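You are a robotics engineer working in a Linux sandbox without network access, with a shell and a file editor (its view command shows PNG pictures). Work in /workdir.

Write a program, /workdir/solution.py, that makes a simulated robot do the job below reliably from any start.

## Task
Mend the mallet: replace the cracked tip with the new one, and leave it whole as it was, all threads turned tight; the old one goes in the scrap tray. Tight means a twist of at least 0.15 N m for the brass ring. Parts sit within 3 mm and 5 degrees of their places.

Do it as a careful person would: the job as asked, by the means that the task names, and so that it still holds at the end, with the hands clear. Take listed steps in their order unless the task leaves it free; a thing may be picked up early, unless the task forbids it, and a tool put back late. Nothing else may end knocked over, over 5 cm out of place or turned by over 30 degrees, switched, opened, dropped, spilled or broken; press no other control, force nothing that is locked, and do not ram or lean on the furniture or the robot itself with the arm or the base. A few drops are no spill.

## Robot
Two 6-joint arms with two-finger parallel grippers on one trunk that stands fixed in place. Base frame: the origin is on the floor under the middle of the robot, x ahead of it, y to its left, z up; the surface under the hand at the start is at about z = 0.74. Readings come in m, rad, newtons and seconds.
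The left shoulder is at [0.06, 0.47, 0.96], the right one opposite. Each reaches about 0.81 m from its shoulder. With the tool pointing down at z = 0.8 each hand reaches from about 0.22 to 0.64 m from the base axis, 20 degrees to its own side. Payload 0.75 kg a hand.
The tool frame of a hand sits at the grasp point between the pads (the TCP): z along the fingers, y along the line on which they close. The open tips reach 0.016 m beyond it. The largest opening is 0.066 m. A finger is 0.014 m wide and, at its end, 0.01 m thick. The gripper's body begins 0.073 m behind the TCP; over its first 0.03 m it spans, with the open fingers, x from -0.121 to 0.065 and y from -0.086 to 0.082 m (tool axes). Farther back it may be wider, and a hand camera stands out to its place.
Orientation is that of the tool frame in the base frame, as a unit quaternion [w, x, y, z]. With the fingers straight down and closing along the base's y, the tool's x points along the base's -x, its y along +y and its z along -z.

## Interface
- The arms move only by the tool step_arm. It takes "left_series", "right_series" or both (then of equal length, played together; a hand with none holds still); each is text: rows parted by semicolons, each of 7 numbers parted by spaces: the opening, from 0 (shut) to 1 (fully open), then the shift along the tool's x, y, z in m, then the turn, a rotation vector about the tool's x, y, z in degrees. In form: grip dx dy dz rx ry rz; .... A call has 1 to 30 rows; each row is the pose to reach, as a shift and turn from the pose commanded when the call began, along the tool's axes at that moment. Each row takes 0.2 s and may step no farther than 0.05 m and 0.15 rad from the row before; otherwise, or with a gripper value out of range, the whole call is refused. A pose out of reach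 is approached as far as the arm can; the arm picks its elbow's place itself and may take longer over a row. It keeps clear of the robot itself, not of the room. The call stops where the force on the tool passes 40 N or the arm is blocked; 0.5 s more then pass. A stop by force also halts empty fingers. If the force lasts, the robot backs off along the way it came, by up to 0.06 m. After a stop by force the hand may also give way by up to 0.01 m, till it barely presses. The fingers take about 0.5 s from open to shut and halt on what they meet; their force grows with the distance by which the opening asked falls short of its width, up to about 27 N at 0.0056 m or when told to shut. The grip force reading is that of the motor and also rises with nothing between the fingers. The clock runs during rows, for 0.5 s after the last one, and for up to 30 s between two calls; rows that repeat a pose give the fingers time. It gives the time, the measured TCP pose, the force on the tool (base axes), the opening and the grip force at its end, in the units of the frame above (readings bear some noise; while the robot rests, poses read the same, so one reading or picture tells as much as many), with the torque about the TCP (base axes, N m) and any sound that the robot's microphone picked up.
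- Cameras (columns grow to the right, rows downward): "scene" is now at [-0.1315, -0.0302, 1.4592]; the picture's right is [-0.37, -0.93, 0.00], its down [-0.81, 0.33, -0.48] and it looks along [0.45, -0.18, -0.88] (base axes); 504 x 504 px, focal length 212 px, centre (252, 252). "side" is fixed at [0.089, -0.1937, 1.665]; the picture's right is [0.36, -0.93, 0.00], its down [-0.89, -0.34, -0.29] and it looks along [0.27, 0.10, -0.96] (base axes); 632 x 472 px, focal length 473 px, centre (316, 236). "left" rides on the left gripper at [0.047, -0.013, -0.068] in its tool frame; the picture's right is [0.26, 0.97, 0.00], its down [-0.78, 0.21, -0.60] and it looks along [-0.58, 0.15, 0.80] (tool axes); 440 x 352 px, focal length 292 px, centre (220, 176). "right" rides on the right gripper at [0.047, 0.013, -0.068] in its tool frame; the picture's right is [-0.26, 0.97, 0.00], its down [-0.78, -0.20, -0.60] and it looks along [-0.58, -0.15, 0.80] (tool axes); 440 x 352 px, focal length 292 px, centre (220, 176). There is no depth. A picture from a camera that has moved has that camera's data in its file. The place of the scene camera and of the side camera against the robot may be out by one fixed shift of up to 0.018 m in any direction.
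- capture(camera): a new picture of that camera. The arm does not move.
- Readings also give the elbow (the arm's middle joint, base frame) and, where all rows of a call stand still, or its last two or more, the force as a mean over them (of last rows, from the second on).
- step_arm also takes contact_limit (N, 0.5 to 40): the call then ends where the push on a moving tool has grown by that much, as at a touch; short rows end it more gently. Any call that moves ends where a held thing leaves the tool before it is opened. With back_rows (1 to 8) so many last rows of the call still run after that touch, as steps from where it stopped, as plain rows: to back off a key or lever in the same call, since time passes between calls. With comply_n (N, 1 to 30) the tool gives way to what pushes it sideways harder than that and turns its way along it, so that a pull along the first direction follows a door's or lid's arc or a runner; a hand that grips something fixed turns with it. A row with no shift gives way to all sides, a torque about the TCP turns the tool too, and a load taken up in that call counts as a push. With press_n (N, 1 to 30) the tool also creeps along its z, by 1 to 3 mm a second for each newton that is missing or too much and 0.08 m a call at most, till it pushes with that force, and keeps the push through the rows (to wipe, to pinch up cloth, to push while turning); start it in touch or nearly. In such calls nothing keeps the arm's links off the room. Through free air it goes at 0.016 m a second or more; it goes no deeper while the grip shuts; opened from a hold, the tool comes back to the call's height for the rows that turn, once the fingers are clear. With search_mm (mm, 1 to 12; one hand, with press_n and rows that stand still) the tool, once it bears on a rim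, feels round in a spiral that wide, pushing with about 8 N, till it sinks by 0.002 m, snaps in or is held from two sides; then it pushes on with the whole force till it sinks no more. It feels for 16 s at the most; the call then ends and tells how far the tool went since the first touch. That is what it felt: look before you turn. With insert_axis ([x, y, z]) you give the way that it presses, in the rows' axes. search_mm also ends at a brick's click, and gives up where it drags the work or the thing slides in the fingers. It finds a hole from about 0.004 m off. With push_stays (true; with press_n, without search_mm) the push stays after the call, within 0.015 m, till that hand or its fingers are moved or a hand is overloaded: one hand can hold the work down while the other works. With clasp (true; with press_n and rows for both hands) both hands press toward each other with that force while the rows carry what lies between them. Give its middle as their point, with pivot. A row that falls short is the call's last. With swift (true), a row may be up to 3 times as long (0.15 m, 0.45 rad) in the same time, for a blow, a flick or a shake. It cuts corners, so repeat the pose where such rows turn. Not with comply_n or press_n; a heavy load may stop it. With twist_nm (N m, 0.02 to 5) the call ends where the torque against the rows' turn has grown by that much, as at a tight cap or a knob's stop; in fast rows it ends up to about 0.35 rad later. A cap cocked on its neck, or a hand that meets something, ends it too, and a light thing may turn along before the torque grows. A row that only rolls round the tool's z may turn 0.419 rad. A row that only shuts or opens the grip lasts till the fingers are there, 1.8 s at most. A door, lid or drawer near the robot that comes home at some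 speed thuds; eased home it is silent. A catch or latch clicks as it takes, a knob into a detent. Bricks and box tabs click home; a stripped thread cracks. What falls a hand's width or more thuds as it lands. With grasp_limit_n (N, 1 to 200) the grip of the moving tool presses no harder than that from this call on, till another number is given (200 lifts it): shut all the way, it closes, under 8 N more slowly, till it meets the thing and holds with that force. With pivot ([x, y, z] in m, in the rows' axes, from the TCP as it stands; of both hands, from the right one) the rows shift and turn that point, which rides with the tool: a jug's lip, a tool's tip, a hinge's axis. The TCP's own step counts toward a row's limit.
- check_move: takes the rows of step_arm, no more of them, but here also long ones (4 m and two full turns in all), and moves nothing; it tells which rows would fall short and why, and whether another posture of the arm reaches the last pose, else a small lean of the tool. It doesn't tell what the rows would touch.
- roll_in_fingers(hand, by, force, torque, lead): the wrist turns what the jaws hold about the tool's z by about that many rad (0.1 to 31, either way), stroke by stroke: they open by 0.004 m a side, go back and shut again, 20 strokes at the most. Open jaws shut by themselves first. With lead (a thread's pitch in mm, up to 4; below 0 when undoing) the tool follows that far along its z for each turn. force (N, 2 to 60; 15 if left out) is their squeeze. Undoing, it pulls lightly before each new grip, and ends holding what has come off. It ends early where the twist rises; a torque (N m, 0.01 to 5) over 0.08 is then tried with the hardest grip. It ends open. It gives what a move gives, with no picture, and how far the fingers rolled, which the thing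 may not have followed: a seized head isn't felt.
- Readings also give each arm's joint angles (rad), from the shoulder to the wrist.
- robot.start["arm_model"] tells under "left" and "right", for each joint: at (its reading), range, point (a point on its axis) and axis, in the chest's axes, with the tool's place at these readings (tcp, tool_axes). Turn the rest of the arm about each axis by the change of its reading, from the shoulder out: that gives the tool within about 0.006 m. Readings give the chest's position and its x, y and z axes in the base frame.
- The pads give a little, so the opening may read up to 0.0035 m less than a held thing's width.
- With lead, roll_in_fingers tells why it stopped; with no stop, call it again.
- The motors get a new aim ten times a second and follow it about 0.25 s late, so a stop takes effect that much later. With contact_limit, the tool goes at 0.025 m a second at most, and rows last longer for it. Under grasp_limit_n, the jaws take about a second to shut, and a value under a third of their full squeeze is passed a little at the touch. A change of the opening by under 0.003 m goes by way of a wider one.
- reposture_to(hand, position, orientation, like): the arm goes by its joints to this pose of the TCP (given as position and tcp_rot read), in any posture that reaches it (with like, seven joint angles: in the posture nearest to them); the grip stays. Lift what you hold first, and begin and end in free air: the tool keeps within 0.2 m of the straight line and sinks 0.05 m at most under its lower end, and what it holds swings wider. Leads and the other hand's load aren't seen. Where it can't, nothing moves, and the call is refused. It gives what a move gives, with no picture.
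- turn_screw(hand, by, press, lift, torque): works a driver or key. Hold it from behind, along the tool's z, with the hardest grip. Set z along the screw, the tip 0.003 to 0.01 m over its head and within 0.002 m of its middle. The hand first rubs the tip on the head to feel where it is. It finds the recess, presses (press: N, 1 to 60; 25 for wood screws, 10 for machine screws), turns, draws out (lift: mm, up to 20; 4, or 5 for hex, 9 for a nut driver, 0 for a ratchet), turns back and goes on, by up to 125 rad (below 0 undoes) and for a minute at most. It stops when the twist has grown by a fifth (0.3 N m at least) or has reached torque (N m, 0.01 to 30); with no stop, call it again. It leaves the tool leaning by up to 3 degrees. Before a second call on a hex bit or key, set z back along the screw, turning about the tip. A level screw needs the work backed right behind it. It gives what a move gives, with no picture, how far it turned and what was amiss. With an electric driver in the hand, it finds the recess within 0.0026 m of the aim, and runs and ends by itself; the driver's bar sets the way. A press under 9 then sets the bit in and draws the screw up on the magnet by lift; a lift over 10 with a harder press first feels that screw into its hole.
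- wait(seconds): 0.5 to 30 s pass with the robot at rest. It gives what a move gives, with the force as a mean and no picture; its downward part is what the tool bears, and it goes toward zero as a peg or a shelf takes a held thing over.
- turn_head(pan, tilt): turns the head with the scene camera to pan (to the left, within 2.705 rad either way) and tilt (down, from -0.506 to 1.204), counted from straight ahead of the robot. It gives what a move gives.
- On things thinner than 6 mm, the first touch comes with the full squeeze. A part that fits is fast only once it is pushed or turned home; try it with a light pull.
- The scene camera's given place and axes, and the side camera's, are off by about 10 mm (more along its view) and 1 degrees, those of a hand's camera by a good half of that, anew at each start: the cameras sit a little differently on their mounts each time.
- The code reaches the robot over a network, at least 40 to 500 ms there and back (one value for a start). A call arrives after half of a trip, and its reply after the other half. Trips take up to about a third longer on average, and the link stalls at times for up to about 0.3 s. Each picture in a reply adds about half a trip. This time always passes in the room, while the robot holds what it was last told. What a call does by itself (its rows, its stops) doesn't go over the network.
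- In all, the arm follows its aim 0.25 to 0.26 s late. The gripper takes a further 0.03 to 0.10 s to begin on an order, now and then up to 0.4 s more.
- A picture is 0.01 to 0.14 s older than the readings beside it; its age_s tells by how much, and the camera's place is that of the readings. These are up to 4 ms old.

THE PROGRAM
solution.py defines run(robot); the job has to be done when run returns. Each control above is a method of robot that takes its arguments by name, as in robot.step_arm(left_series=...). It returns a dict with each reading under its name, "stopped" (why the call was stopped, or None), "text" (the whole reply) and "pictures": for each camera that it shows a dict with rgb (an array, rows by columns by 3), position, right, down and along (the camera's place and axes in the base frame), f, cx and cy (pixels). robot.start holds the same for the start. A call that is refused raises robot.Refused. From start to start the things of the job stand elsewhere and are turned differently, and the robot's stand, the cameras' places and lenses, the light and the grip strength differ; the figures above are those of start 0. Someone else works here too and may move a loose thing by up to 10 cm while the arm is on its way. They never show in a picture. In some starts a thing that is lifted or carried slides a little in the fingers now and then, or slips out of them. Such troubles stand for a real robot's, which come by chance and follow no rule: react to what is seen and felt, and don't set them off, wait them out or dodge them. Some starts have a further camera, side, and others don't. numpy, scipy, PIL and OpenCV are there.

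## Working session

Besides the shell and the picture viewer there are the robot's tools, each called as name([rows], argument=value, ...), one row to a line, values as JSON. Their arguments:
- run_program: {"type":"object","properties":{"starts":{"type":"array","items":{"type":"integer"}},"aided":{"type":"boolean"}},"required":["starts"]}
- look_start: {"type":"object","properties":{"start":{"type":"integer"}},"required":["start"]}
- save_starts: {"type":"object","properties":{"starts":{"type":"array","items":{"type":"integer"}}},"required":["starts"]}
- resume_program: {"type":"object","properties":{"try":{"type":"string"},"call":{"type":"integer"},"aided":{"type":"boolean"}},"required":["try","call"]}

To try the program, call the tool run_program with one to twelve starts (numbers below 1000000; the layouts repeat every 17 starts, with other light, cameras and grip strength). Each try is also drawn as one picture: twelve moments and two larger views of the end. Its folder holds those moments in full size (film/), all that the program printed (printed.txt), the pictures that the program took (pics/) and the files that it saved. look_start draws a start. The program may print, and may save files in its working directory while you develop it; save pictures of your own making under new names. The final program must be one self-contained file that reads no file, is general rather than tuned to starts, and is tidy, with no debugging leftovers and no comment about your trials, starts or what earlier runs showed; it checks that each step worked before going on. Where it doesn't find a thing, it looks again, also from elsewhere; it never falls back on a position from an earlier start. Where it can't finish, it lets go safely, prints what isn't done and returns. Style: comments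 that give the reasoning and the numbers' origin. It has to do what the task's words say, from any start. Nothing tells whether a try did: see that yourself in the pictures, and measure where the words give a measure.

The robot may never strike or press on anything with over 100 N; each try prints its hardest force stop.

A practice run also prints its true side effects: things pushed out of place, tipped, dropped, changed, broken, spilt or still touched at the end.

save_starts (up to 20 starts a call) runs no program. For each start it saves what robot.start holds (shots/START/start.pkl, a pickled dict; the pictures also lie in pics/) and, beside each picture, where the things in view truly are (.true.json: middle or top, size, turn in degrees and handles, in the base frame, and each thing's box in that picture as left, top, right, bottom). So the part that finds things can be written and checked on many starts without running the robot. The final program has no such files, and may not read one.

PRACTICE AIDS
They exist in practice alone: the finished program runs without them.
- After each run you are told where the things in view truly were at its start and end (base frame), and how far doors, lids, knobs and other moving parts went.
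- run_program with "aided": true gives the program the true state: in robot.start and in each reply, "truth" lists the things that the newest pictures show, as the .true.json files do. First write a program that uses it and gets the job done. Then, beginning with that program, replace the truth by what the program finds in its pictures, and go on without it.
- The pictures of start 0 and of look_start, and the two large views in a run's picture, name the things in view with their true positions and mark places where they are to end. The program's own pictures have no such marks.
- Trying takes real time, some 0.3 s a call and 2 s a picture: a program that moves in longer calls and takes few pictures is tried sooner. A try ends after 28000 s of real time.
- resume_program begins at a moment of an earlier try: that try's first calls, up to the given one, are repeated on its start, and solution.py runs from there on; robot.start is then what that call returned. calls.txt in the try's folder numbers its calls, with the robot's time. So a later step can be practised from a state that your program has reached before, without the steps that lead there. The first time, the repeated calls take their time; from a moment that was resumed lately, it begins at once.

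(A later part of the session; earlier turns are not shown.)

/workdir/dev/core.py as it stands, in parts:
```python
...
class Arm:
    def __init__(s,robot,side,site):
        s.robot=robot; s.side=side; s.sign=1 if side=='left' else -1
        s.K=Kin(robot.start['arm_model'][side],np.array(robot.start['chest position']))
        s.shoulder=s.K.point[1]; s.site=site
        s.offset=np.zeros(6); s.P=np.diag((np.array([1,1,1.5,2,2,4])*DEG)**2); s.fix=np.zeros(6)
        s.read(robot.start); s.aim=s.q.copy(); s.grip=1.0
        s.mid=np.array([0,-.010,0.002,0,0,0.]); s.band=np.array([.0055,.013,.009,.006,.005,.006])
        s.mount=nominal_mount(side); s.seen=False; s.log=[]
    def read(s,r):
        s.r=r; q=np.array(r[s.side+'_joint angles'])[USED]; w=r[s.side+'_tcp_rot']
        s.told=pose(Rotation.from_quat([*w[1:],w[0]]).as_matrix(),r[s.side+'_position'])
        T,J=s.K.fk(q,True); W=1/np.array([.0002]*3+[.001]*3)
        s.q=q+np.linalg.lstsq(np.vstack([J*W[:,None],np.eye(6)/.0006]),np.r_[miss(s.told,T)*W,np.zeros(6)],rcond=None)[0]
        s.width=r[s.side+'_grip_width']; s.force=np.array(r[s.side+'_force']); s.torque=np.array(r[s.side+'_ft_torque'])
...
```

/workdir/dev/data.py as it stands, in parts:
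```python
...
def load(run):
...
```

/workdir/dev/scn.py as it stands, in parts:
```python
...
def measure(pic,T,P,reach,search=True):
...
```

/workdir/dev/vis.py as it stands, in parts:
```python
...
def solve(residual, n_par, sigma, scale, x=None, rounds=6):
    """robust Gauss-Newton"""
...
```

View /workdir/tmp/m1.png

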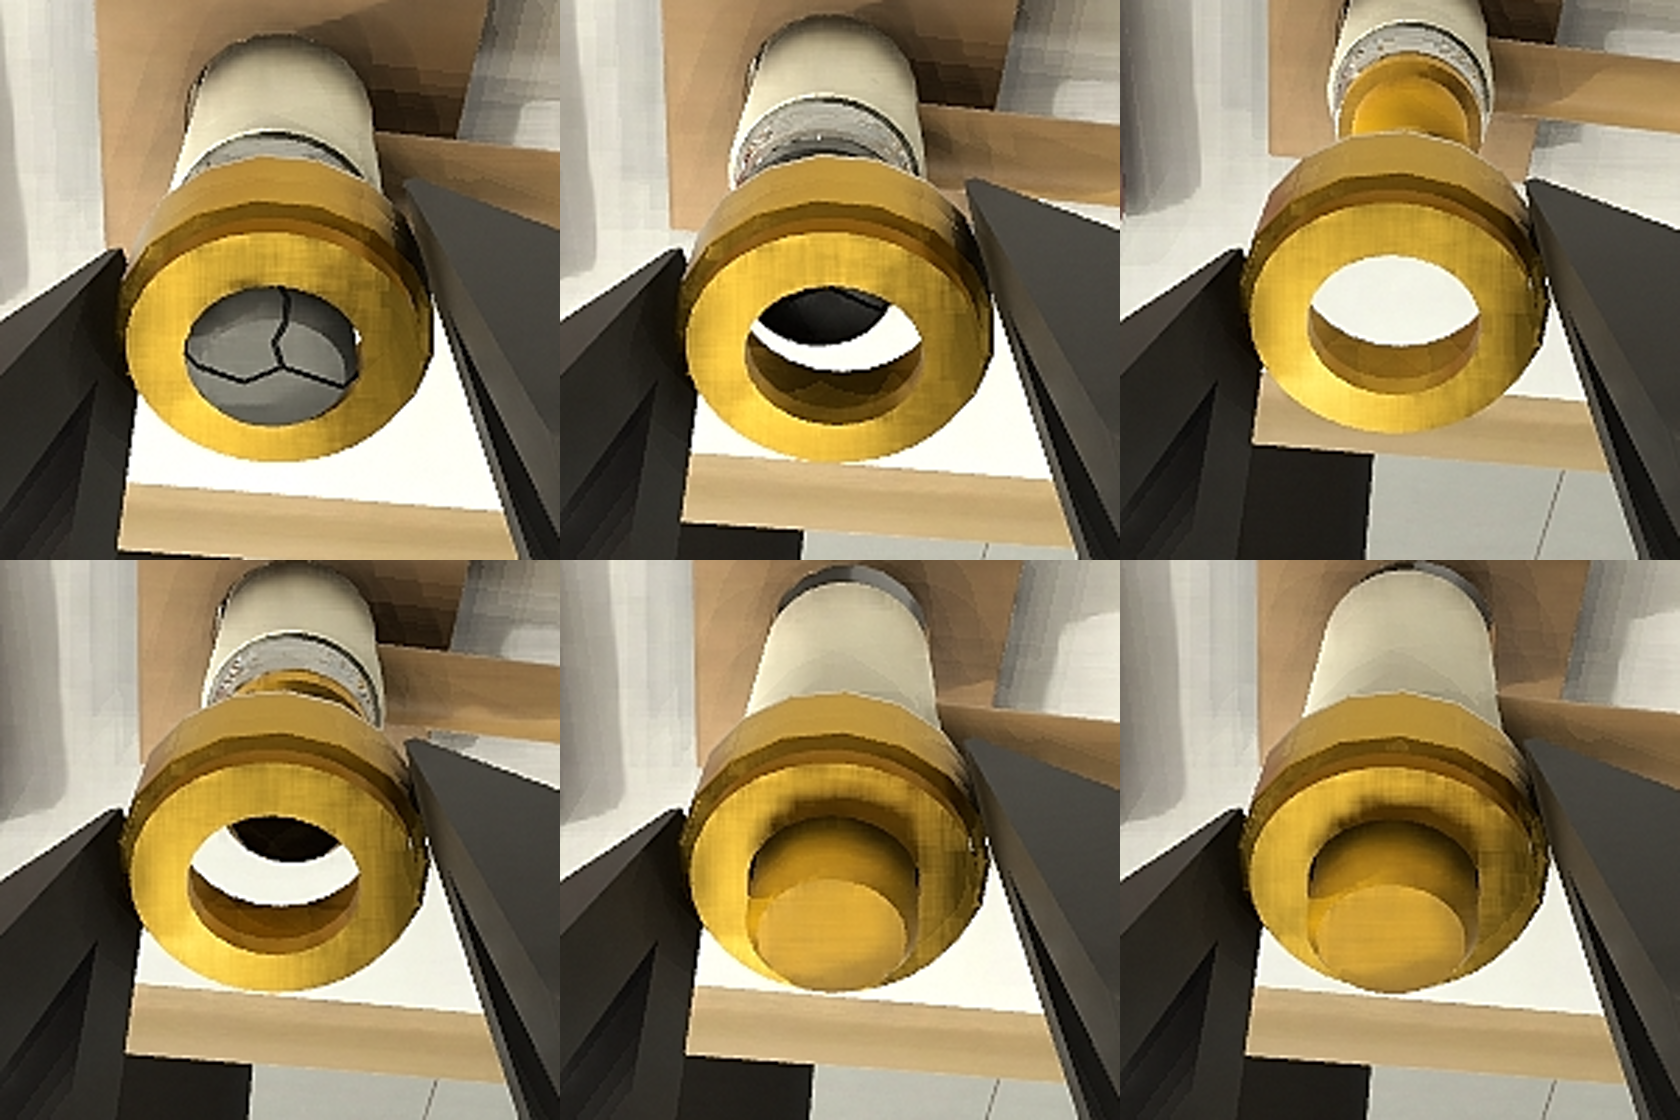

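```bash
mkdir -p /workdir/src; cd /workdir; cat > src/p1.py <<'E'
"""Mend the mallet: unscrew the brass ring, put the cracked tip in the scrap tray, seat the new
tip and screw the ring tight over it.

The arms' readings are off by millimetres and degrees, and the parts fit within about 1 mm. So the
hand camera is tied to the fingers and to the work board by fitting their outlines, and all work
is planned in the board's frame: origin on the board under the mallet's head, x along the handle,
z up. Sizes are those of the things themselves, measured by their outlines in the hand camera.
"""
import itertools
from dataclasses import dataclass

import cv2
import numpy as np
from scipy.spatial.transform import Rotation

MM = 0.001
DEG = np.pi / 180
UP = np.array([0.0, 0.0, 1.0])


class Setback(Exception):
    """A step did not work out; the job goes on from what a new look shows."""


# ------------------------------------------------------------------------------------ geometry

def turn(vector):
    return cv2.Rodrigues(np.asarray(vector, float))[0]


def turn_of(matrix):
    return Rotation.from_matrix(matrix[:3, :3]).as_rotvec()


def pose(place=(0, 0, 0), axes=np.eye(3)):
    T = np.eye(4)
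    T[:3, :3], T[:3, 3] = axes, place
    return T


def inverse(T):
    return pose(-T[:3, :3].T @ T[:3, 3], T[:3, :3].T)


def apply(T, points):
    return np.asarray(points, float) @ T[:3, :3].T + T[:3, 3]


def unit(vectors):
    return vectors / (np.linalg.norm(vectors, axis=-1, keepdims=True) + 1e-12)


def raised(T, by):
    return pose(T[:3, 3] + by * UP, T[:3, :3])


def nudged(T, step):
    """T shifted by step[:3] and turned about its own origin by step[3:], in the outer axes."""
    return pose(T[:3, 3] + step[:3], turn(step[3:]) @ T[:3, :3])


def step_to(goal, T):
    return np.r_[goal[:3, 3] - T[:3, 3], turn_of(goal[:3, :3] @ T[:3, :3].T)]


def tilt_of(T):
    return np.arccos(np.clip(T[2, 2], -1, 1))


def spread(shift, angle, axes=np.eye(3)):
    """Covariance of a step, from its deviations in mm and degrees along the given axes."""
    deviations = np.r_[np.broadcast_to(shift, 3) * MM, np.broadcast_to(angle, 3) * DEG]
    root = np.kron(np.eye(2), axes) * deviations
    return root @ root.T


def box(x, y, z):
    return MM * np.array(list(itertools.product(x, y, z)), float)


def lathe(*profile):
    """Corners of a convex solid turned about z, from (radius, height) pairs in mm."""
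    a = np.arange(48) * 2 * np.pi / 48
    return MM * np.vstack([np.c_[r * np.cos(a), r * np.sin(a), np.full(48, z)] for r, z in profile])


# ------------------------------------------------------------------------------- the things (mm)

TABLE_Z = 0.74                                  # from the task
BOARD = box((-170, 250), (-110, 150), (0,))     # its white top
BOARD_THICKNESS = 8 * MM
BLOCK = box((-30, 30), (-30, 30), (0, 16))      # the mallet's head stands loose in it
REST = [box((131.7, 155.8), y, (0, z)) for y, z in
        (((-21.9, 21.9), 20), ((10.5, 21.9), 41.3), ((-21.9, -10.5), 41.3))]
HEAD = lathe((15.8, 16), (15.3, 48), (13, 58))
HANDLE = [lathe(*piece)[:, [2, 0, 1]] + 30.2 * MM * UP for piece in
          (((6.8, 15), (6.8, 60)), ((6.8, 60), (9.35, 120)), ((9.35, 120), (9.35, 183)))]
STUD_TOP = 58 * MM      # the threaded stud on the head, with a recess for the tip's spigot
RECESS = lathe((8, 0))
TIP_SEATED = 53 * MM    # heights of the parts' undersides on the mallet
RING_TIGHT = 50 * MM
RING_FREE = 54.7 * MM   # three turns of thread higher
PITCH = 1.5 * MM
TRAY_FLOOR = 4 * MM


@dataclass(frozen=True, eq=False)
class Part:
    """A loose thing. Its frame lies in the middle of its underside, z along its axis."""
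    name: str
    colour: str
    solids: tuple           # convex pieces
    rests: tuple            # (tilt, heading) in degrees of the ways it can lie on a flat
    bore: tuple = ()        # circles that bound the view through its hole
    width: float = 0.0      # across the place where it is gripped
    waist: float = 0.0      # height of that place

    @property
    def corners(self):
        return np.vstack(self.solids)

    @property
    def middle(self):
        return self.corners[:, 2].max() / 2 * UP


TIP_SOLIDS = (lathe((7.5, 0), (7.5, 5)), lathe((12, 5), (12, 8)),       # spigot, flange
              lathe((9.5, 8), (9.5, 22.5), (8.3, 24)))                  # body
TIP_RESTS = ((0, 0), (180, 0), *((100, h) for h in range(0, 360, 30)))
NEW_TIP = Part('new tip', 'gold', TIP_SOLIDS, TIP_RESTS, (), 19 * MM, 17 * MM)
OLD_TIP = Part('cracked tip', 'grey', TIP_SOLIDS, TIP_RESTS, (), 19 * MM, 17 * MM)
RING = Part('brass ring', 'gold', (lathe((18.3, 0), (18.3, 11), (16.3, 14)),),
            ((0, 0), (180, 0), *((90, h) for h in range(0, 360, 30))),
            (lathe((13.3, 0)), lathe((10.2, 11)), lathe((10.2, 14))), 36 * MM, 7 * MM)
TRAY = Part('scrap tray', 'red',
            (np.vstack([lathe((9, 0), (9, 22)) + corner for corner in box((-33.5, 33.5), (-33.5, 33.5), (0,))]),),
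            tuple((0, h) for h in range(0, 90, 15)))

# Three edges of the finger on the tool's +y side (back, end, front), with y from its pad.
FINGER_EDGES = MM * np.array([[[15.69, 17.5, -20.0], [8.25, 2.32, 16.0]],
                              [[8.0, -0.26, 16.2], [-1.5, 0.02, 16.05]],
                              [[-1.51, -0.02, 16.0], [-14.38, 3.52, -20.0]]])
FINGER = np.vstack([box((-2, 8.5), (0, 3), (16,)), box((-27, 23), (0, 33), (-55,))])


def both_fingers(points, opening):
    return [(points + [0, opening / 2, 0]) * [1, side, 1] for side in (1, -1)]


E
cat > src/p2.py <<'E'
# -------------------------------------------------------------------------------------- vision

class Picture:
    """A camera picture, balanced on its white, with the colour measures that tell things apart."""

    def __init__(self, data):
        rgb = data['rgb'].astype(np.float32)
        self.size = np.array(rgb.shape[1::-1])
        self.f = data['f']
        self.centre = np.array([data['cx'], data['cy']]) - 0.5
        u, _, vt = np.linalg.svd(np.c_[data['right'], data['down'], data['along']])
        self.told = pose(data['position'], u @ vt)      # the camera's pose by the readings
        self.camera = None                              # its pose on the board, once known

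        # The brightest pale area is the board: it gives the colour cast and the exposure.
        soft = cv2.GaussianBlur(rgb, (0, 0), 1.5)
        red, blue = soft[..., 0], soft[..., 2]
        pale = (blue > 0.6 * np.percentile(blue, 99)) & (blue > 0.78 * red) & (soft.max(2) < 250)
        if pale.sum() < 200:
            pale = blue >= np.percentile(blue, 97)
        white = np.maximum(np.median(soft[pale], 0), 1)
        r, g, b = cv2.split(rgb / white)
        self.light = (r + g + b) / 3
        self.dark = (soft / white).max(2) < 0.36
        # Each measure is high on its own colour and falls toward all that lies around it. Blue
        # is about 0.65 of green in wood and 0.25 in brass; green is 0.35 of red in the tray.
        self.measure = {'wood': r - b, 'gold': g - 1.6 * b, 'red': r - 1.6 * g,
                        'grey': -np.minimum(r + np.abs(r - b), 0.9), 'dark': -self.light}
        self.mask = {'gold': (g - 2 * b > 0.02) & (g > 0.55 * r), 'red': r - 1.8 * g > 0.04,
                     'grey': r + 2 * np.abs(r - b) < 0.62}
        self.hidden = np.zeros(rgb.shape[:2], bool)     # what the fingers cover

    def project(self, points):
        """Pixels of points given in the camera's frame."""
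        return self.centre + self.f * points[..., :2] / np.maximum(points[..., 2:], 1e-3)

    def pixels(self, points):
        """Pixels of points given in the board's frame."""
        return self.project(apply(inverse(self.camera), points))

    def on_level(self, pixel, height):
        """The point of the board's frame at this height that the pixel shows."""
        ray = self.camera[:3, :3] @ np.r_[(pixel - self.centre) / self.f, 1]
        return self.camera[:3, 3] + ray * (height - self.camera[2, 3]) / min(ray[2], -0.05)

    def inside(self, pixels, margin=3):
        return ((pixels >= margin) & (pixels <= self.size - 1 - margin)).all(-1)

    def at(self, image, pixels):
        index = np.clip(np.rint(pixels), 0, self.size - 1).astype(int)
        return image[index[..., 1], index[..., 0]]

    def cover(self, points):
        """Mask of the convex solid with these corners in the camera's frame."""
        image = np.zeros(self.hidden.shape, np.uint8)
        if points[:, 2].min() > 5 * MM:
            hull = cv2.convexHull(np.clip(self.project(points), -2e4, 2e4).astype(np.float32))
            cv2.fillConvexPoly(image, np.rint(hull * 16).astype(np.int32), 1, shift=4)
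        return image > 0

    def edges_near(self, colour, pixels, normals, reach):
        """Along each normal, the nearest strong fall of a colour measure, and whether there is one."""
        if not len(pixels):
            return pixels, np.zeros(0, bool)
        t = np.arange(-reach - 2.5, reach + 2.6, 0.5)
        profile = 0
        for aside in (-1, 0, 1):
            line = (pixels + aside * normals[:, ::-1] * [1, -1])[:, None] + t[:, None] * normals[:, None]
            profile += cv2.remap(self.measure[colour], line.astype(np.float32), None, cv2.INTER_LINEAR,
                                 borderMode=cv2.BORDER_REPLICATE) / 3
        fall, t = profile[:, :-4] - profile[:, 4:], t[2:-2]
        peak = np.zeros(fall.shape, bool)
        peak[:, 1:-1] = (fall[:, 1:-1] >= fall[:, :-2]) & (fall[:, 1:-1] > fall[:, 2:])
        # A fall under 0.05 is grain; beyond 0.2, nearness counts for more than strength.
        merit = (peak & (fall > 0.05)) * (np.minimum(fall, 0.2) + 0.2 * fall) * np.exp(-0.5 * (t / reach) ** 2)
        best = np.clip(merit.argmax(1), 1, len(t) - 2)
        a, b, c = (fall[np.arange(len(best)), best + k] for k in (-1, 0, 1))
        offset = t[best] + 0.25 * np.clip((a - c) / np.minimum(a - 2 * b + c, -1e-9), -1, 1)
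        return pixels + offset[:, None] * normals, merit.max(1) > 0


def grown(mask, by):
    return cv2.dilate(mask.astype(np.uint8), np.ones((2 * by + 1, 2 * by + 1))) > 0


class Hull:
    """The outline of a convex solid in a picture, sampled every 4 pixels or closer."""

    def __init__(self, picture, to_camera, corners):
        seen = apply(to_camera, corners)
        flat = picture.project(seen)
        order = cv2.convexHull(flat.astype(np.float32), returnPoints=False)[:, 0]
        self.starts, depth, corners = flat[order], seen[order, 2], corners[order]
        sides = np.roll(self.starts, -1, 0) - self.starts
        self.outward = unit(sides)[:, ::-1] * [1, -1]
        ends = np.r_[0, np.cumsum(np.linalg.norm(sides, axis=1))]
        count = int(np.clip(ends[-1] / 4, 32, 250)) if seen[:, 2].min() > 10 * MM else 0
        along = (np.arange(count) + 0.5) * ends[-1] / max(count, 1)
        i = np.searchsorted(ends, along) - 1
        j = (i + 1) % len(order)
        u = (along - ends[i]) / (ends[i + 1] - ends[i])
        u = (u * depth[i] / (u * depth[i] + (1 - u) * depth[j]))[:, None]       # undo the perspective
        self.points, self.normals = corners[i] * (1 - u) + corners[j] * u, self.outward[i]
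        self.pixels = picture.project(apply(to_camera, self.points))

    def distance(self, pixels):
        """How far outside the outline the pixels lie."""
        return (pixels @ self.outward.T - (self.starts * self.outward).sum(1)).max(1)


def silhouette(picture, to_camera, solids, bore=()):
    """Points on the joint outline of the solids and of the view through the bore, and its normals."""
    found = []
    for pieces, side in ((solids, 1), (bore, -1)):
        hulls = [Hull(picture, to_camera, piece) for piece in pieces]
        for hull in hulls:
            free = np.ones(len(hull.points), bool)
            for other in hulls:
                if other is not hull and len(other.points):
                    free &= side * other.distance(hull.pixels) > 0
            found.append((hull.points[free], side * hull.normals[free]))
    return [np.vstack(column) for column in zip(*found)]


def line_edges(picture, to_camera, lines, count):
    """Points along straight edges, and normals to the left of each as the picture shows it."""
    share = np.linspace(0.03, 0.97, count)[:, None]
    points = np.vstack([a + share * (b - a) for a, b in lines])
    ahead = points + np.repeat([1e-4 * unit(b - a) for a, b in lines], count, 0)
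    way = picture.project(apply(to_camera, ahead)) - picture.project(apply(to_camera, points))
    return points, unit(way)[:, ::-1] * [1, -1]


def fit_outline(colour, outlines, to_camera, prior, reaches, step=np.zeros(6)):
    """Find the step that lays model outlines on the edges in one or more pictures.

    outlines: for each picture (picture, edges, hidden); edges(T) gives the model's points and
    their normals when T takes the model to the camera, which to_camera(picture, step) does.
    The search for edges narrows by the given reaches in pixels. Returns the step, its covariance
    and the share of the points in view that lie within a pixel of an edge.
    """
    for reach in reaches:
        matches, in_view = [], 0
        for picture, edges, hidden in outlines:
            T = to_camera(picture, step)
            points, normals = edges(T)
            seen = apply(T, points)
            pixels = picture.project(seen)
            clear = (seen[:, 2] > 20 * MM) & picture.inside(pixels) & ~picture.at(hidden, pixels)
            points, normals = points[clear], normals[clear]
            targets, found = picture.edges_near(colour, pixels[clear], normals, reach)
            matches.append((picture, points[found], normals[found], targets[found]))
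            in_view += clear.sum()

        def misfit(x):
            return np.concatenate([((picture.project(apply(to_camera(picture, x), points)) - targets) * normals).sum(1)
                                   for picture, points, normals, targets in matches])

        for _ in range(4):
            r = misfit(step)
            J = np.stack([(misfit(step + 1e-6 * e) - r) / 1e-6 for e in np.eye(6)], 1)
            # Far matches are strays and lose their weight; neighbours err alike, hence the 4.
            weight = 1 / (1 + (3 * r / reach) ** 2) ** 2 / (reach / 3) ** 2 / 4
            covariance = np.linalg.inv(J.T @ (weight[:, None] * J) + np.linalg.inv(prior))
            step = step - covariance @ (J.T @ (weight * r) + np.linalg.solve(prior, step))
    return step, covariance, (np.abs(misfit(step)) < 1).sum() / max(in_view, 30)


def board_edges(picture, to_camera):
    """Where wood meets white: the board's rim, the block, the rest and the handle."""
    rim = line_edges(picture, to_camera, [(BOARD[a], BOARD[b]) for a, b in ((0, 2), (2, 3), (3, 1), (1, 0))], 60)
    wood = silhouette(picture, to_camera, [BLOCK, *REST, *HANDLE])
    return [np.vstack(column) for column in zip(rim, wood)]


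def fit_board(picture, holder, mount, prior, rough=False):
    """Correct the pose of what holds the camera by the board in the picture."""
    def to_camera(_, step):
        return inverse(nudged(holder, step) @ mount)

    step = np.zeros(6)
    hidden = grown(picture.hidden | picture.dark | picture.mask['gold'] | picture.mask['red'], 4)
    if rough:
        # The readings may be off by 6 degrees and 2 cm: slide and turn the outline over the picture.
        wood = cv2.GaussianBlur(np.clip(picture.measure['wood'], 0, 0.25), (0, 0), 3)
        slides = np.array(list(itertools.product(np.arange(-69, 70, 3.0), repeat=2)))
        camera, best = holder @ mount, -np.inf
        for roll in np.arange(-6, 7, 3) * DEG:
            T = inverse(camera @ pose(axes=turn(roll * UP)))
            points, normals = board_edges(picture, T)
            pixels = picture.project(apply(T, points)) + slides[:, None]
            fall = picture.at(wood, pixels - 5 * normals) - picture.at(wood, pixels + 5 * normals)
            scores = (fall * picture.inside(pixels) * ~picture.at(hidden, pixels)).sum(1)
            if scores.max() > best:
                best, (right, down) = scores.max(), slides[scores.argmax()] / picture.f
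                step = step_to(inverse(T) @ pose(axes=turn([down, -right, 0])) @ inverse(mount), holder)
    hidden = hidden | picture.cover(apply(to_camera(picture, step), HEAD * [1.15, 1.15, 1]))
    return fit_outline('wood', [(picture, lambda T: board_edges(picture, T), hidden)], to_camera, prior,
                       (16, 12, 8, 6, 4, 2.5) if rough else (8, 4, 2.5), step)


def find_board(picture):
    """The board's pose in the base frame from a far picture, or None. Sets the picture's camera."""
    cell, half = 5 * MM, 64     # a map of the table from above, 0.64 m of it under each trial
    picture.camera = picture.told
    x, y = np.meshgrid(np.arange(-0.2, 1.1, cell), np.arange(-0.9, 0.9, cell))
    pixels = picture.pixels(np.stack([x, y, np.full_like(x, TABLE_Z + BOARD_THICKNESS)], -1))
    whiteness = np.clip(1 - picture.measure['wood'] / 0.12, -1, 1) * ~picture.dark
    table = (picture.at(whiteness, pixels) * picture.inside(pixels)).astype(np.float32)
    grid = np.stack(np.meshgrid(*[np.arange(-half, half + 1) * cell] * 2), -1)
    centre, extent = BOARD.mean(0), np.ptp(BOARD, axis=0)[:2] / 2
    trials = []
    for heading in np.arange(0, 180, 3) * DEG:      # white inside, wood for 3 cm around
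        outside = (np.abs(grid @ turn(heading * UP)[:2, :2]) - extent).max(-1)
        pattern = (outside < 0) - 2.0 * ((outside >= 0) & (outside < 30 * MM))
        _, score, _, (i, j) = cv2.minMaxLoc(cv2.matchTemplate(table, pattern.astype(np.float32), cv2.TM_CCORR))
        trials.append((score, heading, x[j + half, i + half], y[j + half, i + half]))
    fits = []
    for (_, heading, *place), flip in itertools.product(sorted(trials)[-3:], (0, np.pi)):
        board = pose([*place, TABLE_Z + BOARD_THICKNESS], turn((heading + flip) * UP)) @ pose(-centre)
        camera = inverse(board) @ picture.told
        step, _, share = fit_board(picture, np.eye(4), camera, spread((20, 20, 10), (1, 1, 3)))
        fits.append((share, nudged(np.eye(4), step) @ camera))
    share, picture.camera = max(fits, key=lambda fit: fit[0])
    board = picture.told @ inverse(picture.camera)
    level = pose([*board[:2, 3], TABLE_Z + BOARD_THICKNESS], turn(np.arctan2(board[1, 0], board[0, 0]) * UP))
    return level if share > 0.5 else None


def fit_mount(told, views):
    """The hand camera's true pose in the tool frame from (picture, opening) pairs, or None."""
    def finger_edges(picture, opening):
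        left, right = both_fingers(FINGER_EDGES, opening)
        return lambda T: line_edges(picture, T, [*left[:, ::-1], *right], 18)

    outlines = [(picture, finger_edges(picture, opening), np.zeros_like(picture.dark)) for picture, opening in views]
    shifts = np.array(list(itertools.product(np.arange(-18, 19, 1.5) * MM, repeat=3)))
    scores = -40 * (shifts ** 2).sum(1)     # of equal fits, the one nearest the told place
    for picture, edges, _ in outlines:
        points, normals = edges(inverse(told))
        light = cv2.GaussianBlur(np.clip(picture.light, 0.25, 0.55), (0, 0), 2)
        pixels = picture.project(apply(inverse(told), points[::3] - shifts[:, None]))
        scores += (picture.at(light, pixels + 4 * normals[::3]) - picture.at(light, pixels - 4 * normals[::3])).mean(1)
    step, _, share = fit_outline('dark', outlines, lambda _, step: inverse(nudged(told, step)), spread(5, 0.5),
                                 (7, 4, 2.5, 2), np.r_[shifts[scores.argmax()], 0, 0, 0])
    return nudged(told, step) if share > 0.6 else None


def fit_part(part, pictures, guess, prior, reaches=(12, 6, 3, 2)):
    """A part's pose on the board near a guess, and the share of its outline that was found."""
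    middle = guess @ pose(part.middle)

    def placed(step):
        return nudged(middle, step) @ pose(-part.middle)

    outlines = [(picture, lambda T, picture=picture: silhouette(picture, T, part.solids, part.bore),
                 grown(picture.hidden, 2)) for picture in pictures]
    step, _, share = fit_outline(part.colour, outlines, lambda picture, step: inverse(picture.camera) @ placed(step),
                                 prior, reaches)
    return placed(step), share


def likeness(part, picture, place, patch=None):
    """Overlap (0 to 1) of the part's silhouette at this pose with a patch of its colour."""
    T = inverse(picture.camera) @ place
    shape = np.any([picture.cover(apply(T, solid)) for solid in part.solids], 0)
    if patch is None:
        patch = picture.mask[part.colour] & grown(shape, 4)
    if part.bore:
        shape &= ~np.all([picture.cover(apply(T, circle)) for circle in part.bore], 0)
    shape, patch = shape & ~picture.hidden, patch & ~picture.hidden
    return (shape & patch).sum() / max((shape | patch).sum(), 1)


E
cat > dev/t1.py <<'E'
import pickle,sys,json,time,glob
exec(open('src/p1.py').read()+open('src/p2.py').read())
np.set_printoptions(precision=2, suppress=True, linewidth=200, floatmode='fixed')
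def nominal(side):
    s = 1 if side == 'right' else -1
    al = unit(np.array([-0.577, -0.1523 * s, 0.8024])); rt = unit(np.array([al[1], -al[0], 0]))
    return pose([0.047, 0.013 * s, -0.0677],np.c_[rt, np.cross(al, rt), al])
def truth(tr,name):
    for t in tr:
        if t['name']==name and 'centre' in t: return t
def draw(pic,data,items,sc=3):
    im=cv2.resize(data['rgb'][...,::-1].copy(),None,fx=sc,fy=sc,interpolation=cv2.INTER_CUBIC)
    for T,(pts,n) in items:
        for p,m in zip(pic.project(apply(T,pts)),n):
            if abs(p).max()<2000:
                q=(p+.5)*sc; cv2.circle(im,tuple(int(v) for v in q),1,(255,0,0),-1); cv2.line(im,tuple(int(v) for v in q),tuple(int(v) for v in q+m*5),(0,200,0))
    return im
E
cat > tmp/a.py <<'E'
exec(open('dev/t1.py').read())
L=pickle.load(open('runs/013_start0/log.pkl','rb'))
ims=[]
for i in (0,7,20,33):
    l=L[i]; pic=Picture(l['data']); pic.camera=l['tool']@l['mount']
    for F in both_fingers(FINGER,l['width']): pic.hidden|=pic.cover(apply(inverse(l['mount']),F))
    T=inverse(pic.camera); im=draw(pic,l['data'],[(T,board_edges(pic,T))],2)
    h=cv2.resize(pic.hidden.astype('u1'),None,fx=2,fy=2)>0; im[h,2]=120
    ims.append(im)
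    st,C,sh=fit_board(pic,l['tool'],l['mount'],spread(2,1)); print(sh,st[:3]*1e3,st[3:]/DEG)
    t=time.time(); st,C,sh=fit_board(pic,nudged(l['tool'],np.array([.01,-.01,.005,.05,.03,-.06])),l['mount'],spread(20,4),True); print('  rough',sh,st[:3]*1e3,st[3:]/DEG,time.time()-t)
    M=fit_mount(nominal('right'),[(pic,l['width'])]); print('  mount',None if M is None else step_to(M,l['mount'])*1e3)
cv2.imwrite('tmp/m1.png',np.vstack([np.hstack(ims[:2]),np.hstack(ims[2:])]))
E
python3 tmp/a.py
```

```text
0.9932885906040269 [ 0.02 -0.02  0.09] [-0.01 -0.01  0.02]
  rough 0.9932432432432432 [-9.97  9.98 -4.90] [-2.88 -1.73  3.45] 1.2360119819641113
  mount [-0.18  0.22  0.31  2.27  0.09  1.46]
0.9857142857142858 [0.10 0.11 0.02] [-0.04  0.03  0.01]
  rough 0.9856459330143541 [-9.68 10.18 -5.09] [-2.90 -1.65  3.47] 0.7410447597503662
  mount [-0.09  0.27 -0.03  1.92  1.07  1.61]
1.0 [-0.06  0.01  0.03] [-0.00 -0.04 -0.01]
  rough 1.0 [-10.04  10.01  -4.96] [-2.87 -1.75  3.42] 1.3358042240142822
  mount None
0.6666666666666666 [ 0.01  0.24 -0.21] [ 0.03 -0.00 -0.03]
  rough 0.6333333333333333 [-3.45 10.40 -1.89] [ 0.15 -0.77  2.36] 2.1167266368865967
  mount [-0.20  0.49 -0.07  2.83  2.09  4.43]
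```

View /workdir/tmp/m1.png

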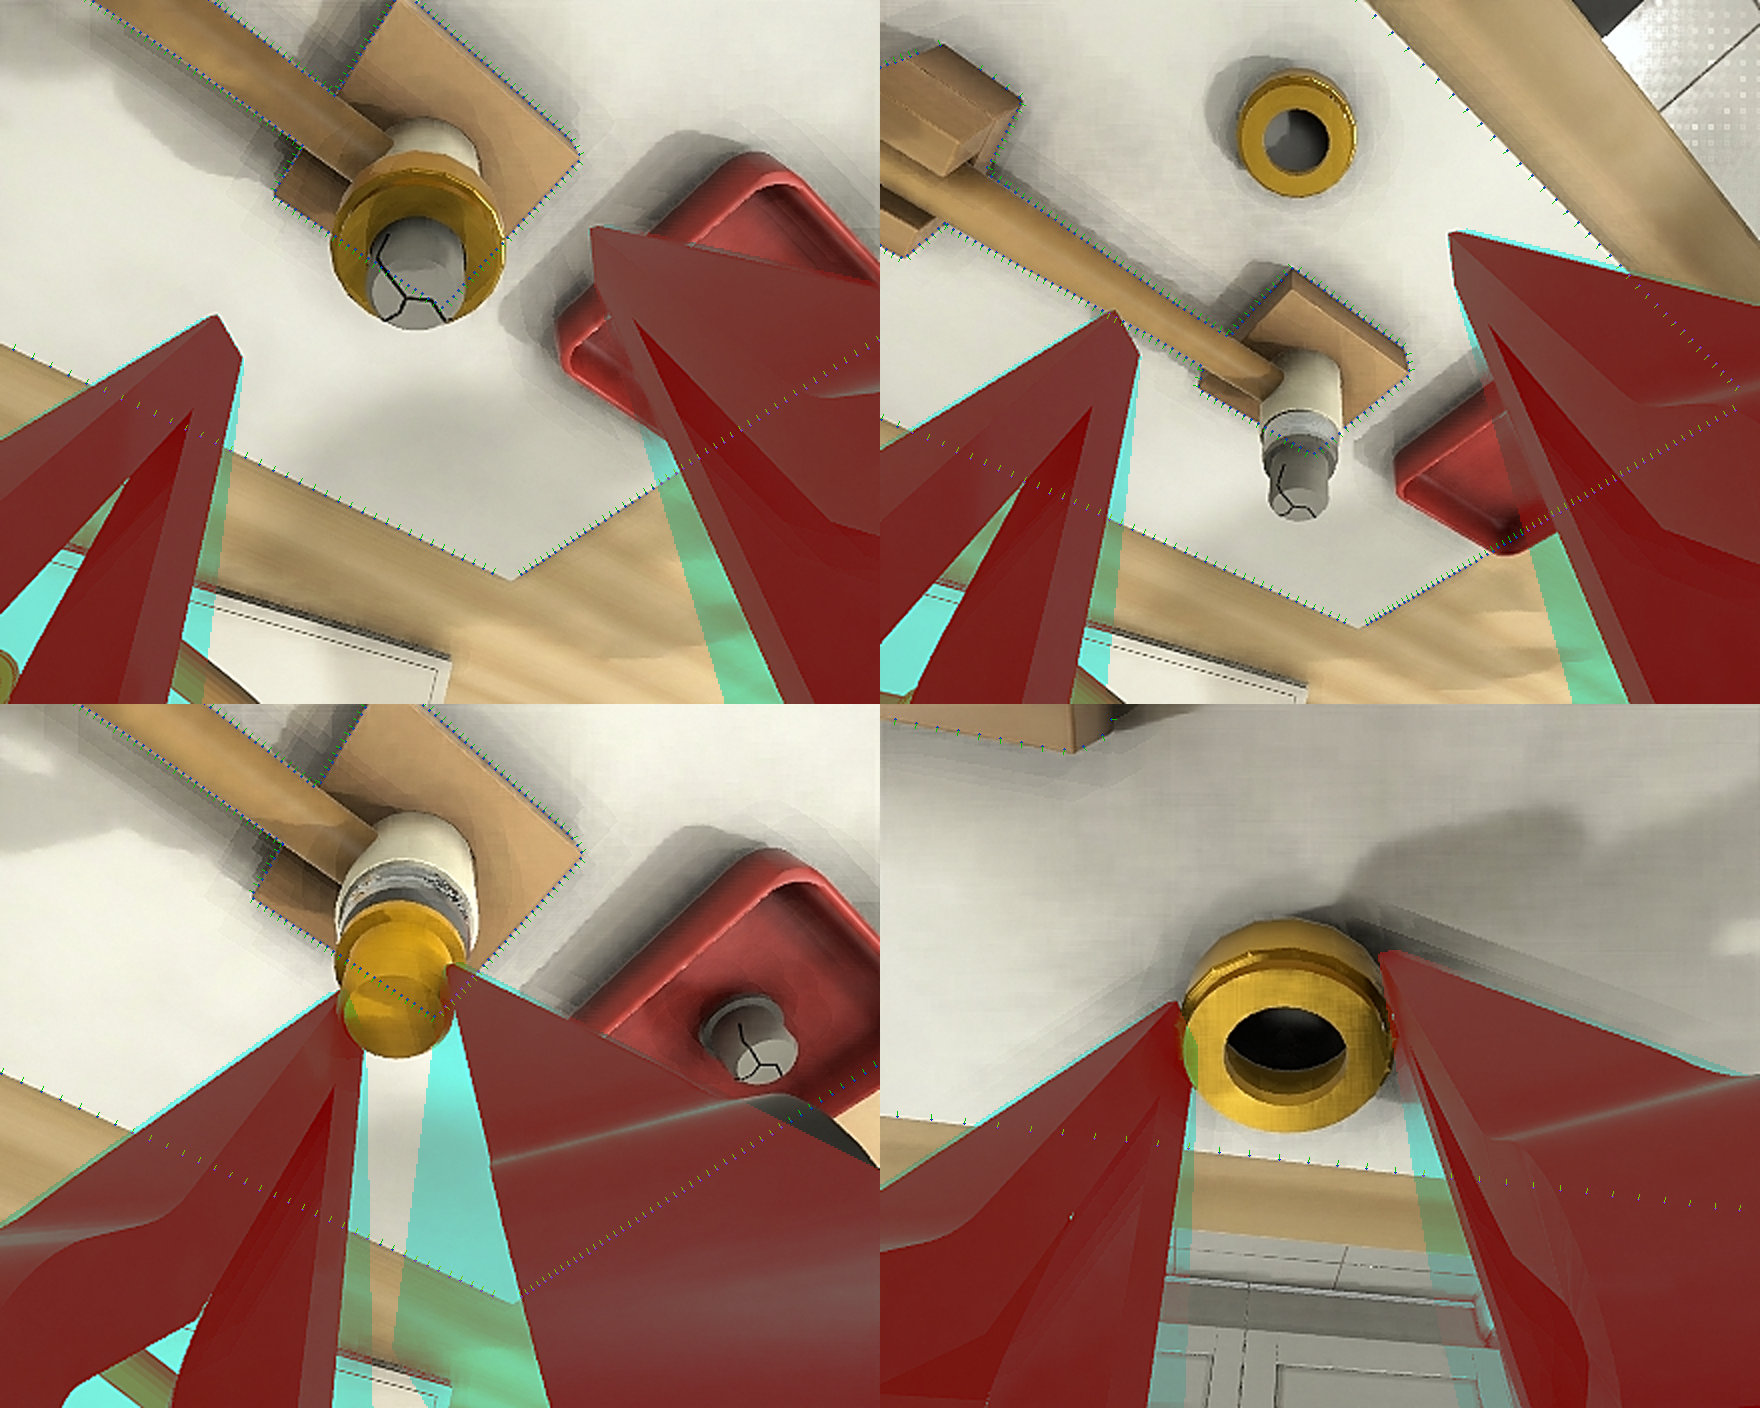

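```bash
cd /workdir; sed -i 's/box((-27, 23), (0, 33), (-55,))/box((-27, 23), (6.5, 33), (-55,))/' src/p1.py; cat > tmp/a.py <<'E'
exec(open('dev/t1.py').read())
from scipy.optimize import least_squares
L=pickle.load(open('runs/013_start0/log.pkl','rb'))
def P(i):
    l=L[i]; pic=Picture(l['data']); pic.camera=l['tool']@l['mount']; pic.data=l['data']
    for F in both_fingers(FINGER,l['width']): pic.hidden|=pic.cover(apply(inverse(l['mount']),F))
    st,C,sh=fit_board(pic,l['tool'],l['mount'],spread(1,.3)); pic.camera=nudged(l['tool'],st)@l['mount']; pic.tool=nudged(l['tool'],st)
    return pic
def bundle(colour,shape,p0,groups,nb):
    # groups: (pics, xy0, z, yaw)
    p=np.r_[p0,np.concatenate([g[1] for g in groups])].astype(float); n0=len(p0)
    for reach in (10,5,3,2,2):
        obs=[]
        for k,(pics,_,z) in enumerate(groups):
            for pic in pics:
                G=lambda p,k=k,z=z: pose(MM*np.r_[p[n0+2*k:n0+2*k+2],z])
                T=inverse(pic.camera)@G(p); S,B=shape(p[:n0]); pts,n=silhouette(pic,T,S,B); px=pic.project(apply(T,pts))
                ok=pic.inside(px)&~pic.at(grown(pic.hidden,2),px); pts,n,px=pts[ok],n[ok],px[ok]
                tg,f=pic.edges_near(colour,px,n,reach)
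                isb=np.hypot(pts[:,0],pts[:,1])<14*MM if B else np.zeros(len(pts),bool)
                obs.append((pic,G,tg[f],isb[f]))
        def res(p):
            S,B=shape(p[:n0]); out=[]
            for pic,G,tg,isb in obs:
                T=inverse(pic.camera)@G(p)
                d=np.min([Hull(pic,T,s).distance(tg) for s in S],0)
                if B: d=np.where(isb,np.max([Hull(pic,T,s).distance(tg) for s in B],0),d)
                out.append(d)
            return np.r_[np.concatenate(out),(p[:n0]-p0)*.3]
        s=least_squares(res,p,loss='cauchy',f_scale=.4,diff_step=1e-3,max_nfev=15); p=s.x
    print(colour,p[:n0],p[n0:],'mad',np.median(abs(s.fun)),len(s.fun))
    return p
pics={i:P(i) for i in (5,6,7,11,13,14,15,16,17,27,28,29,30,31,32,12,8)}
bundle('gold',lambda p:((lathe((p[0],0),(p[0],p[1]),(p[2],14)),),(lathe((p[3],0)),lathe((p[4],p[5])),lathe((p[4],14)))),np.array([18.3,11,16.3,13.3,10.2,11]),[([pics[i] for i in (5,6,7,11,13,31,32)],[59,-69],0)],0)
bundle('gold',lambda p:((lathe((p[0],0),(p[0],5)),lathe((p[1],p[2]),(p[1],p[3])),lathe((p[4],8),(p[4],p[5]),(p[6],24))),()),np.array([7.5,12,5,8,9.5,22.5,8.3]),[([pics[i] for i in (14,15,16,17)],[174,-63],0)],0)
bundle('gold',lambda p:((lathe((p[1],p[2]),(p[1],p[3])),lathe((p[4],8),(p[4],p[5]),(p[6],24))),()),np.array([7.5,12,5,8,9.5,22.5,8.3]),[([pics[i] for i in (27,28,29,30)],[1,0],53)],0)
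bundle('dark',lambda p:((lathe((p[0],p[1])),),()),np.array([8,0.]),[([pics[i] for i in (11,12,13)],[1,0],58)],0)
bundle('red',lambda p:((np.vstack([lathe((p[0]-p[3],0),(p[0],p[2]))+c for c in box((-p[1],p[1]),(-p[1],p[1]),(0,))]),),()),np.array([9,33.5,22,0]),[([pics[i] for i in (7,8,12,13,29,30)],[-110,-20],0)],0)
E
python3 tmp/a.py
```

```text
gold [18.03 12.13 16.86 14.05 10.67 15.00] [ 60.03 -70.10] mad 0.3976051844029769 657
gold [ 7.50 11.80  4.70  8.30  9.35 21.40  7.76] [175.17 -63.37] mad 0.26969198313986453 187
gold [ 7.50 11.96  4.25  8.25  9.46 22.40  8.31] [ 0.72 -0.14] mad 0.2624706069666942 206
dark [8.31 0.53] [ 0.68 -0.27] mad 0.1427651957881011 88
red [ 8.60 34.31 20.66  2.52] [-111.40  -20.07] mad 0.26474716202841364 309
```

```bash
cd /workdir; cat >> dev/t1.py <<'E'
def logged(l):
    pic=Picture(l['data']); pic.camera=l['tool']@l['mount']; pic.data=l['data']
    for F in both_fingers(FINGER,l['width']): pic.hidden|=pic.cover(apply(inverse(l['mount']),F))
    st,C,sh=fit_board(pic,l['tool'],l['mount'],spread(1,.3)); pic.camera=nudged(l['tool'],st)@l['mount']; pic.tool=nudged(l['tool'],st)
    return pic
def zoom(pic,part,P,r=65,n=440):
    T=inverse(pic.camera)@P; c=pic.project(apply(T,part.middle)).astype(int); sc=n/(2*r); out=[]
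    for src in (pic.data['rgb'][...,::-1].copy(),cv2.cvtColor(np.clip(128+200*pic.measure[part.colour],0,255).astype('u1'),cv2.COLOR_GRAY2BGR)):
        if out: src[pic.mask[part.colour],1]+=25
        M=np.array([[sc,0,(r-c[0]+.5)*sc-.5],[0,sc,(r-c[1]+.5)*sc-.5]]); im=cv2.warpAffine(src,M,(n,n),flags=cv2.INTER_CUBIC)
        pts,_=silhouette(pic,T,part.solids,part.bore)
        for p in pic.project(apply(T,pts)): cv2.circle(im,tuple(int(round(v)) for v in M@np.r_[p,1]),1,(255,0,255),-1)
        out.append(im)
    return np.vstack(out)
E
cat > tmp/a.py <<'E'
exec(open('dev/t1.py').read())
L=pickle.load(open('runs/013_start0/log.pkl','rb'))
ims=[]
for i,part,p in ((6,RING,[60,-70,0]),(32,RING,[60,-70,0]),(13,RING,[60,-70,0]),(35,RING,[0,0,79]),(17,NEW_TIP,[175,-63,0]),(20,NEW_TIP,[0,0,59]),(29,NEW_TIP,[0,0,53]),(9,OLD_TIP,[0,0,53])):
    pic=logged(L[i]); P,sh=fit_part(part,[pic],pose(np.array(p)*MM),spread((3,3,1),1)); print(i,P[:3,3]*1e3,tilt_of(P)/DEG,sh,likeness(part,pic,P))
    ims.append(zoom(pic,part,P))
cv2.imwrite('tmp/m1.png',np.vstack([np.hstack(ims[:4]),np.hstack(ims[4:])]))
E
python3 tmp/a.py
```

```text
6 [ 59.70 -69.98   0.15] 0.5930251565159511 0.9207920792079208 0.7772617124394184
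32 [ 60.26 -70.28   0.43] 0.4782566663572133 0.8217821782178217 0.6371558724499901
13 [ 60.12 -70.25   0.49] 0.28423603748636483 0.7790697674418605 0.29429347826086955
35 [-0.54 -0.51 80.34] 0.2458961549733627 0.8979591836734694 0.8092625669813728
17 [174.89 -62.87  -1.25] 0.5309681681389828 0.9661016949152542 0.8995786516853933
20 [ 0.55  0.34 58.53] 0.14449301433917447 0.717948717948718 0.9339058027582617
29 [ 0.85 -0.03 52.85] 0.08658755930129497 0.9782608695652174 0.9128440366972477
9 [ 0.95 -0.59 53.28] 0.0733187882212615 0.8166666666666667 0.8696546052631579
```

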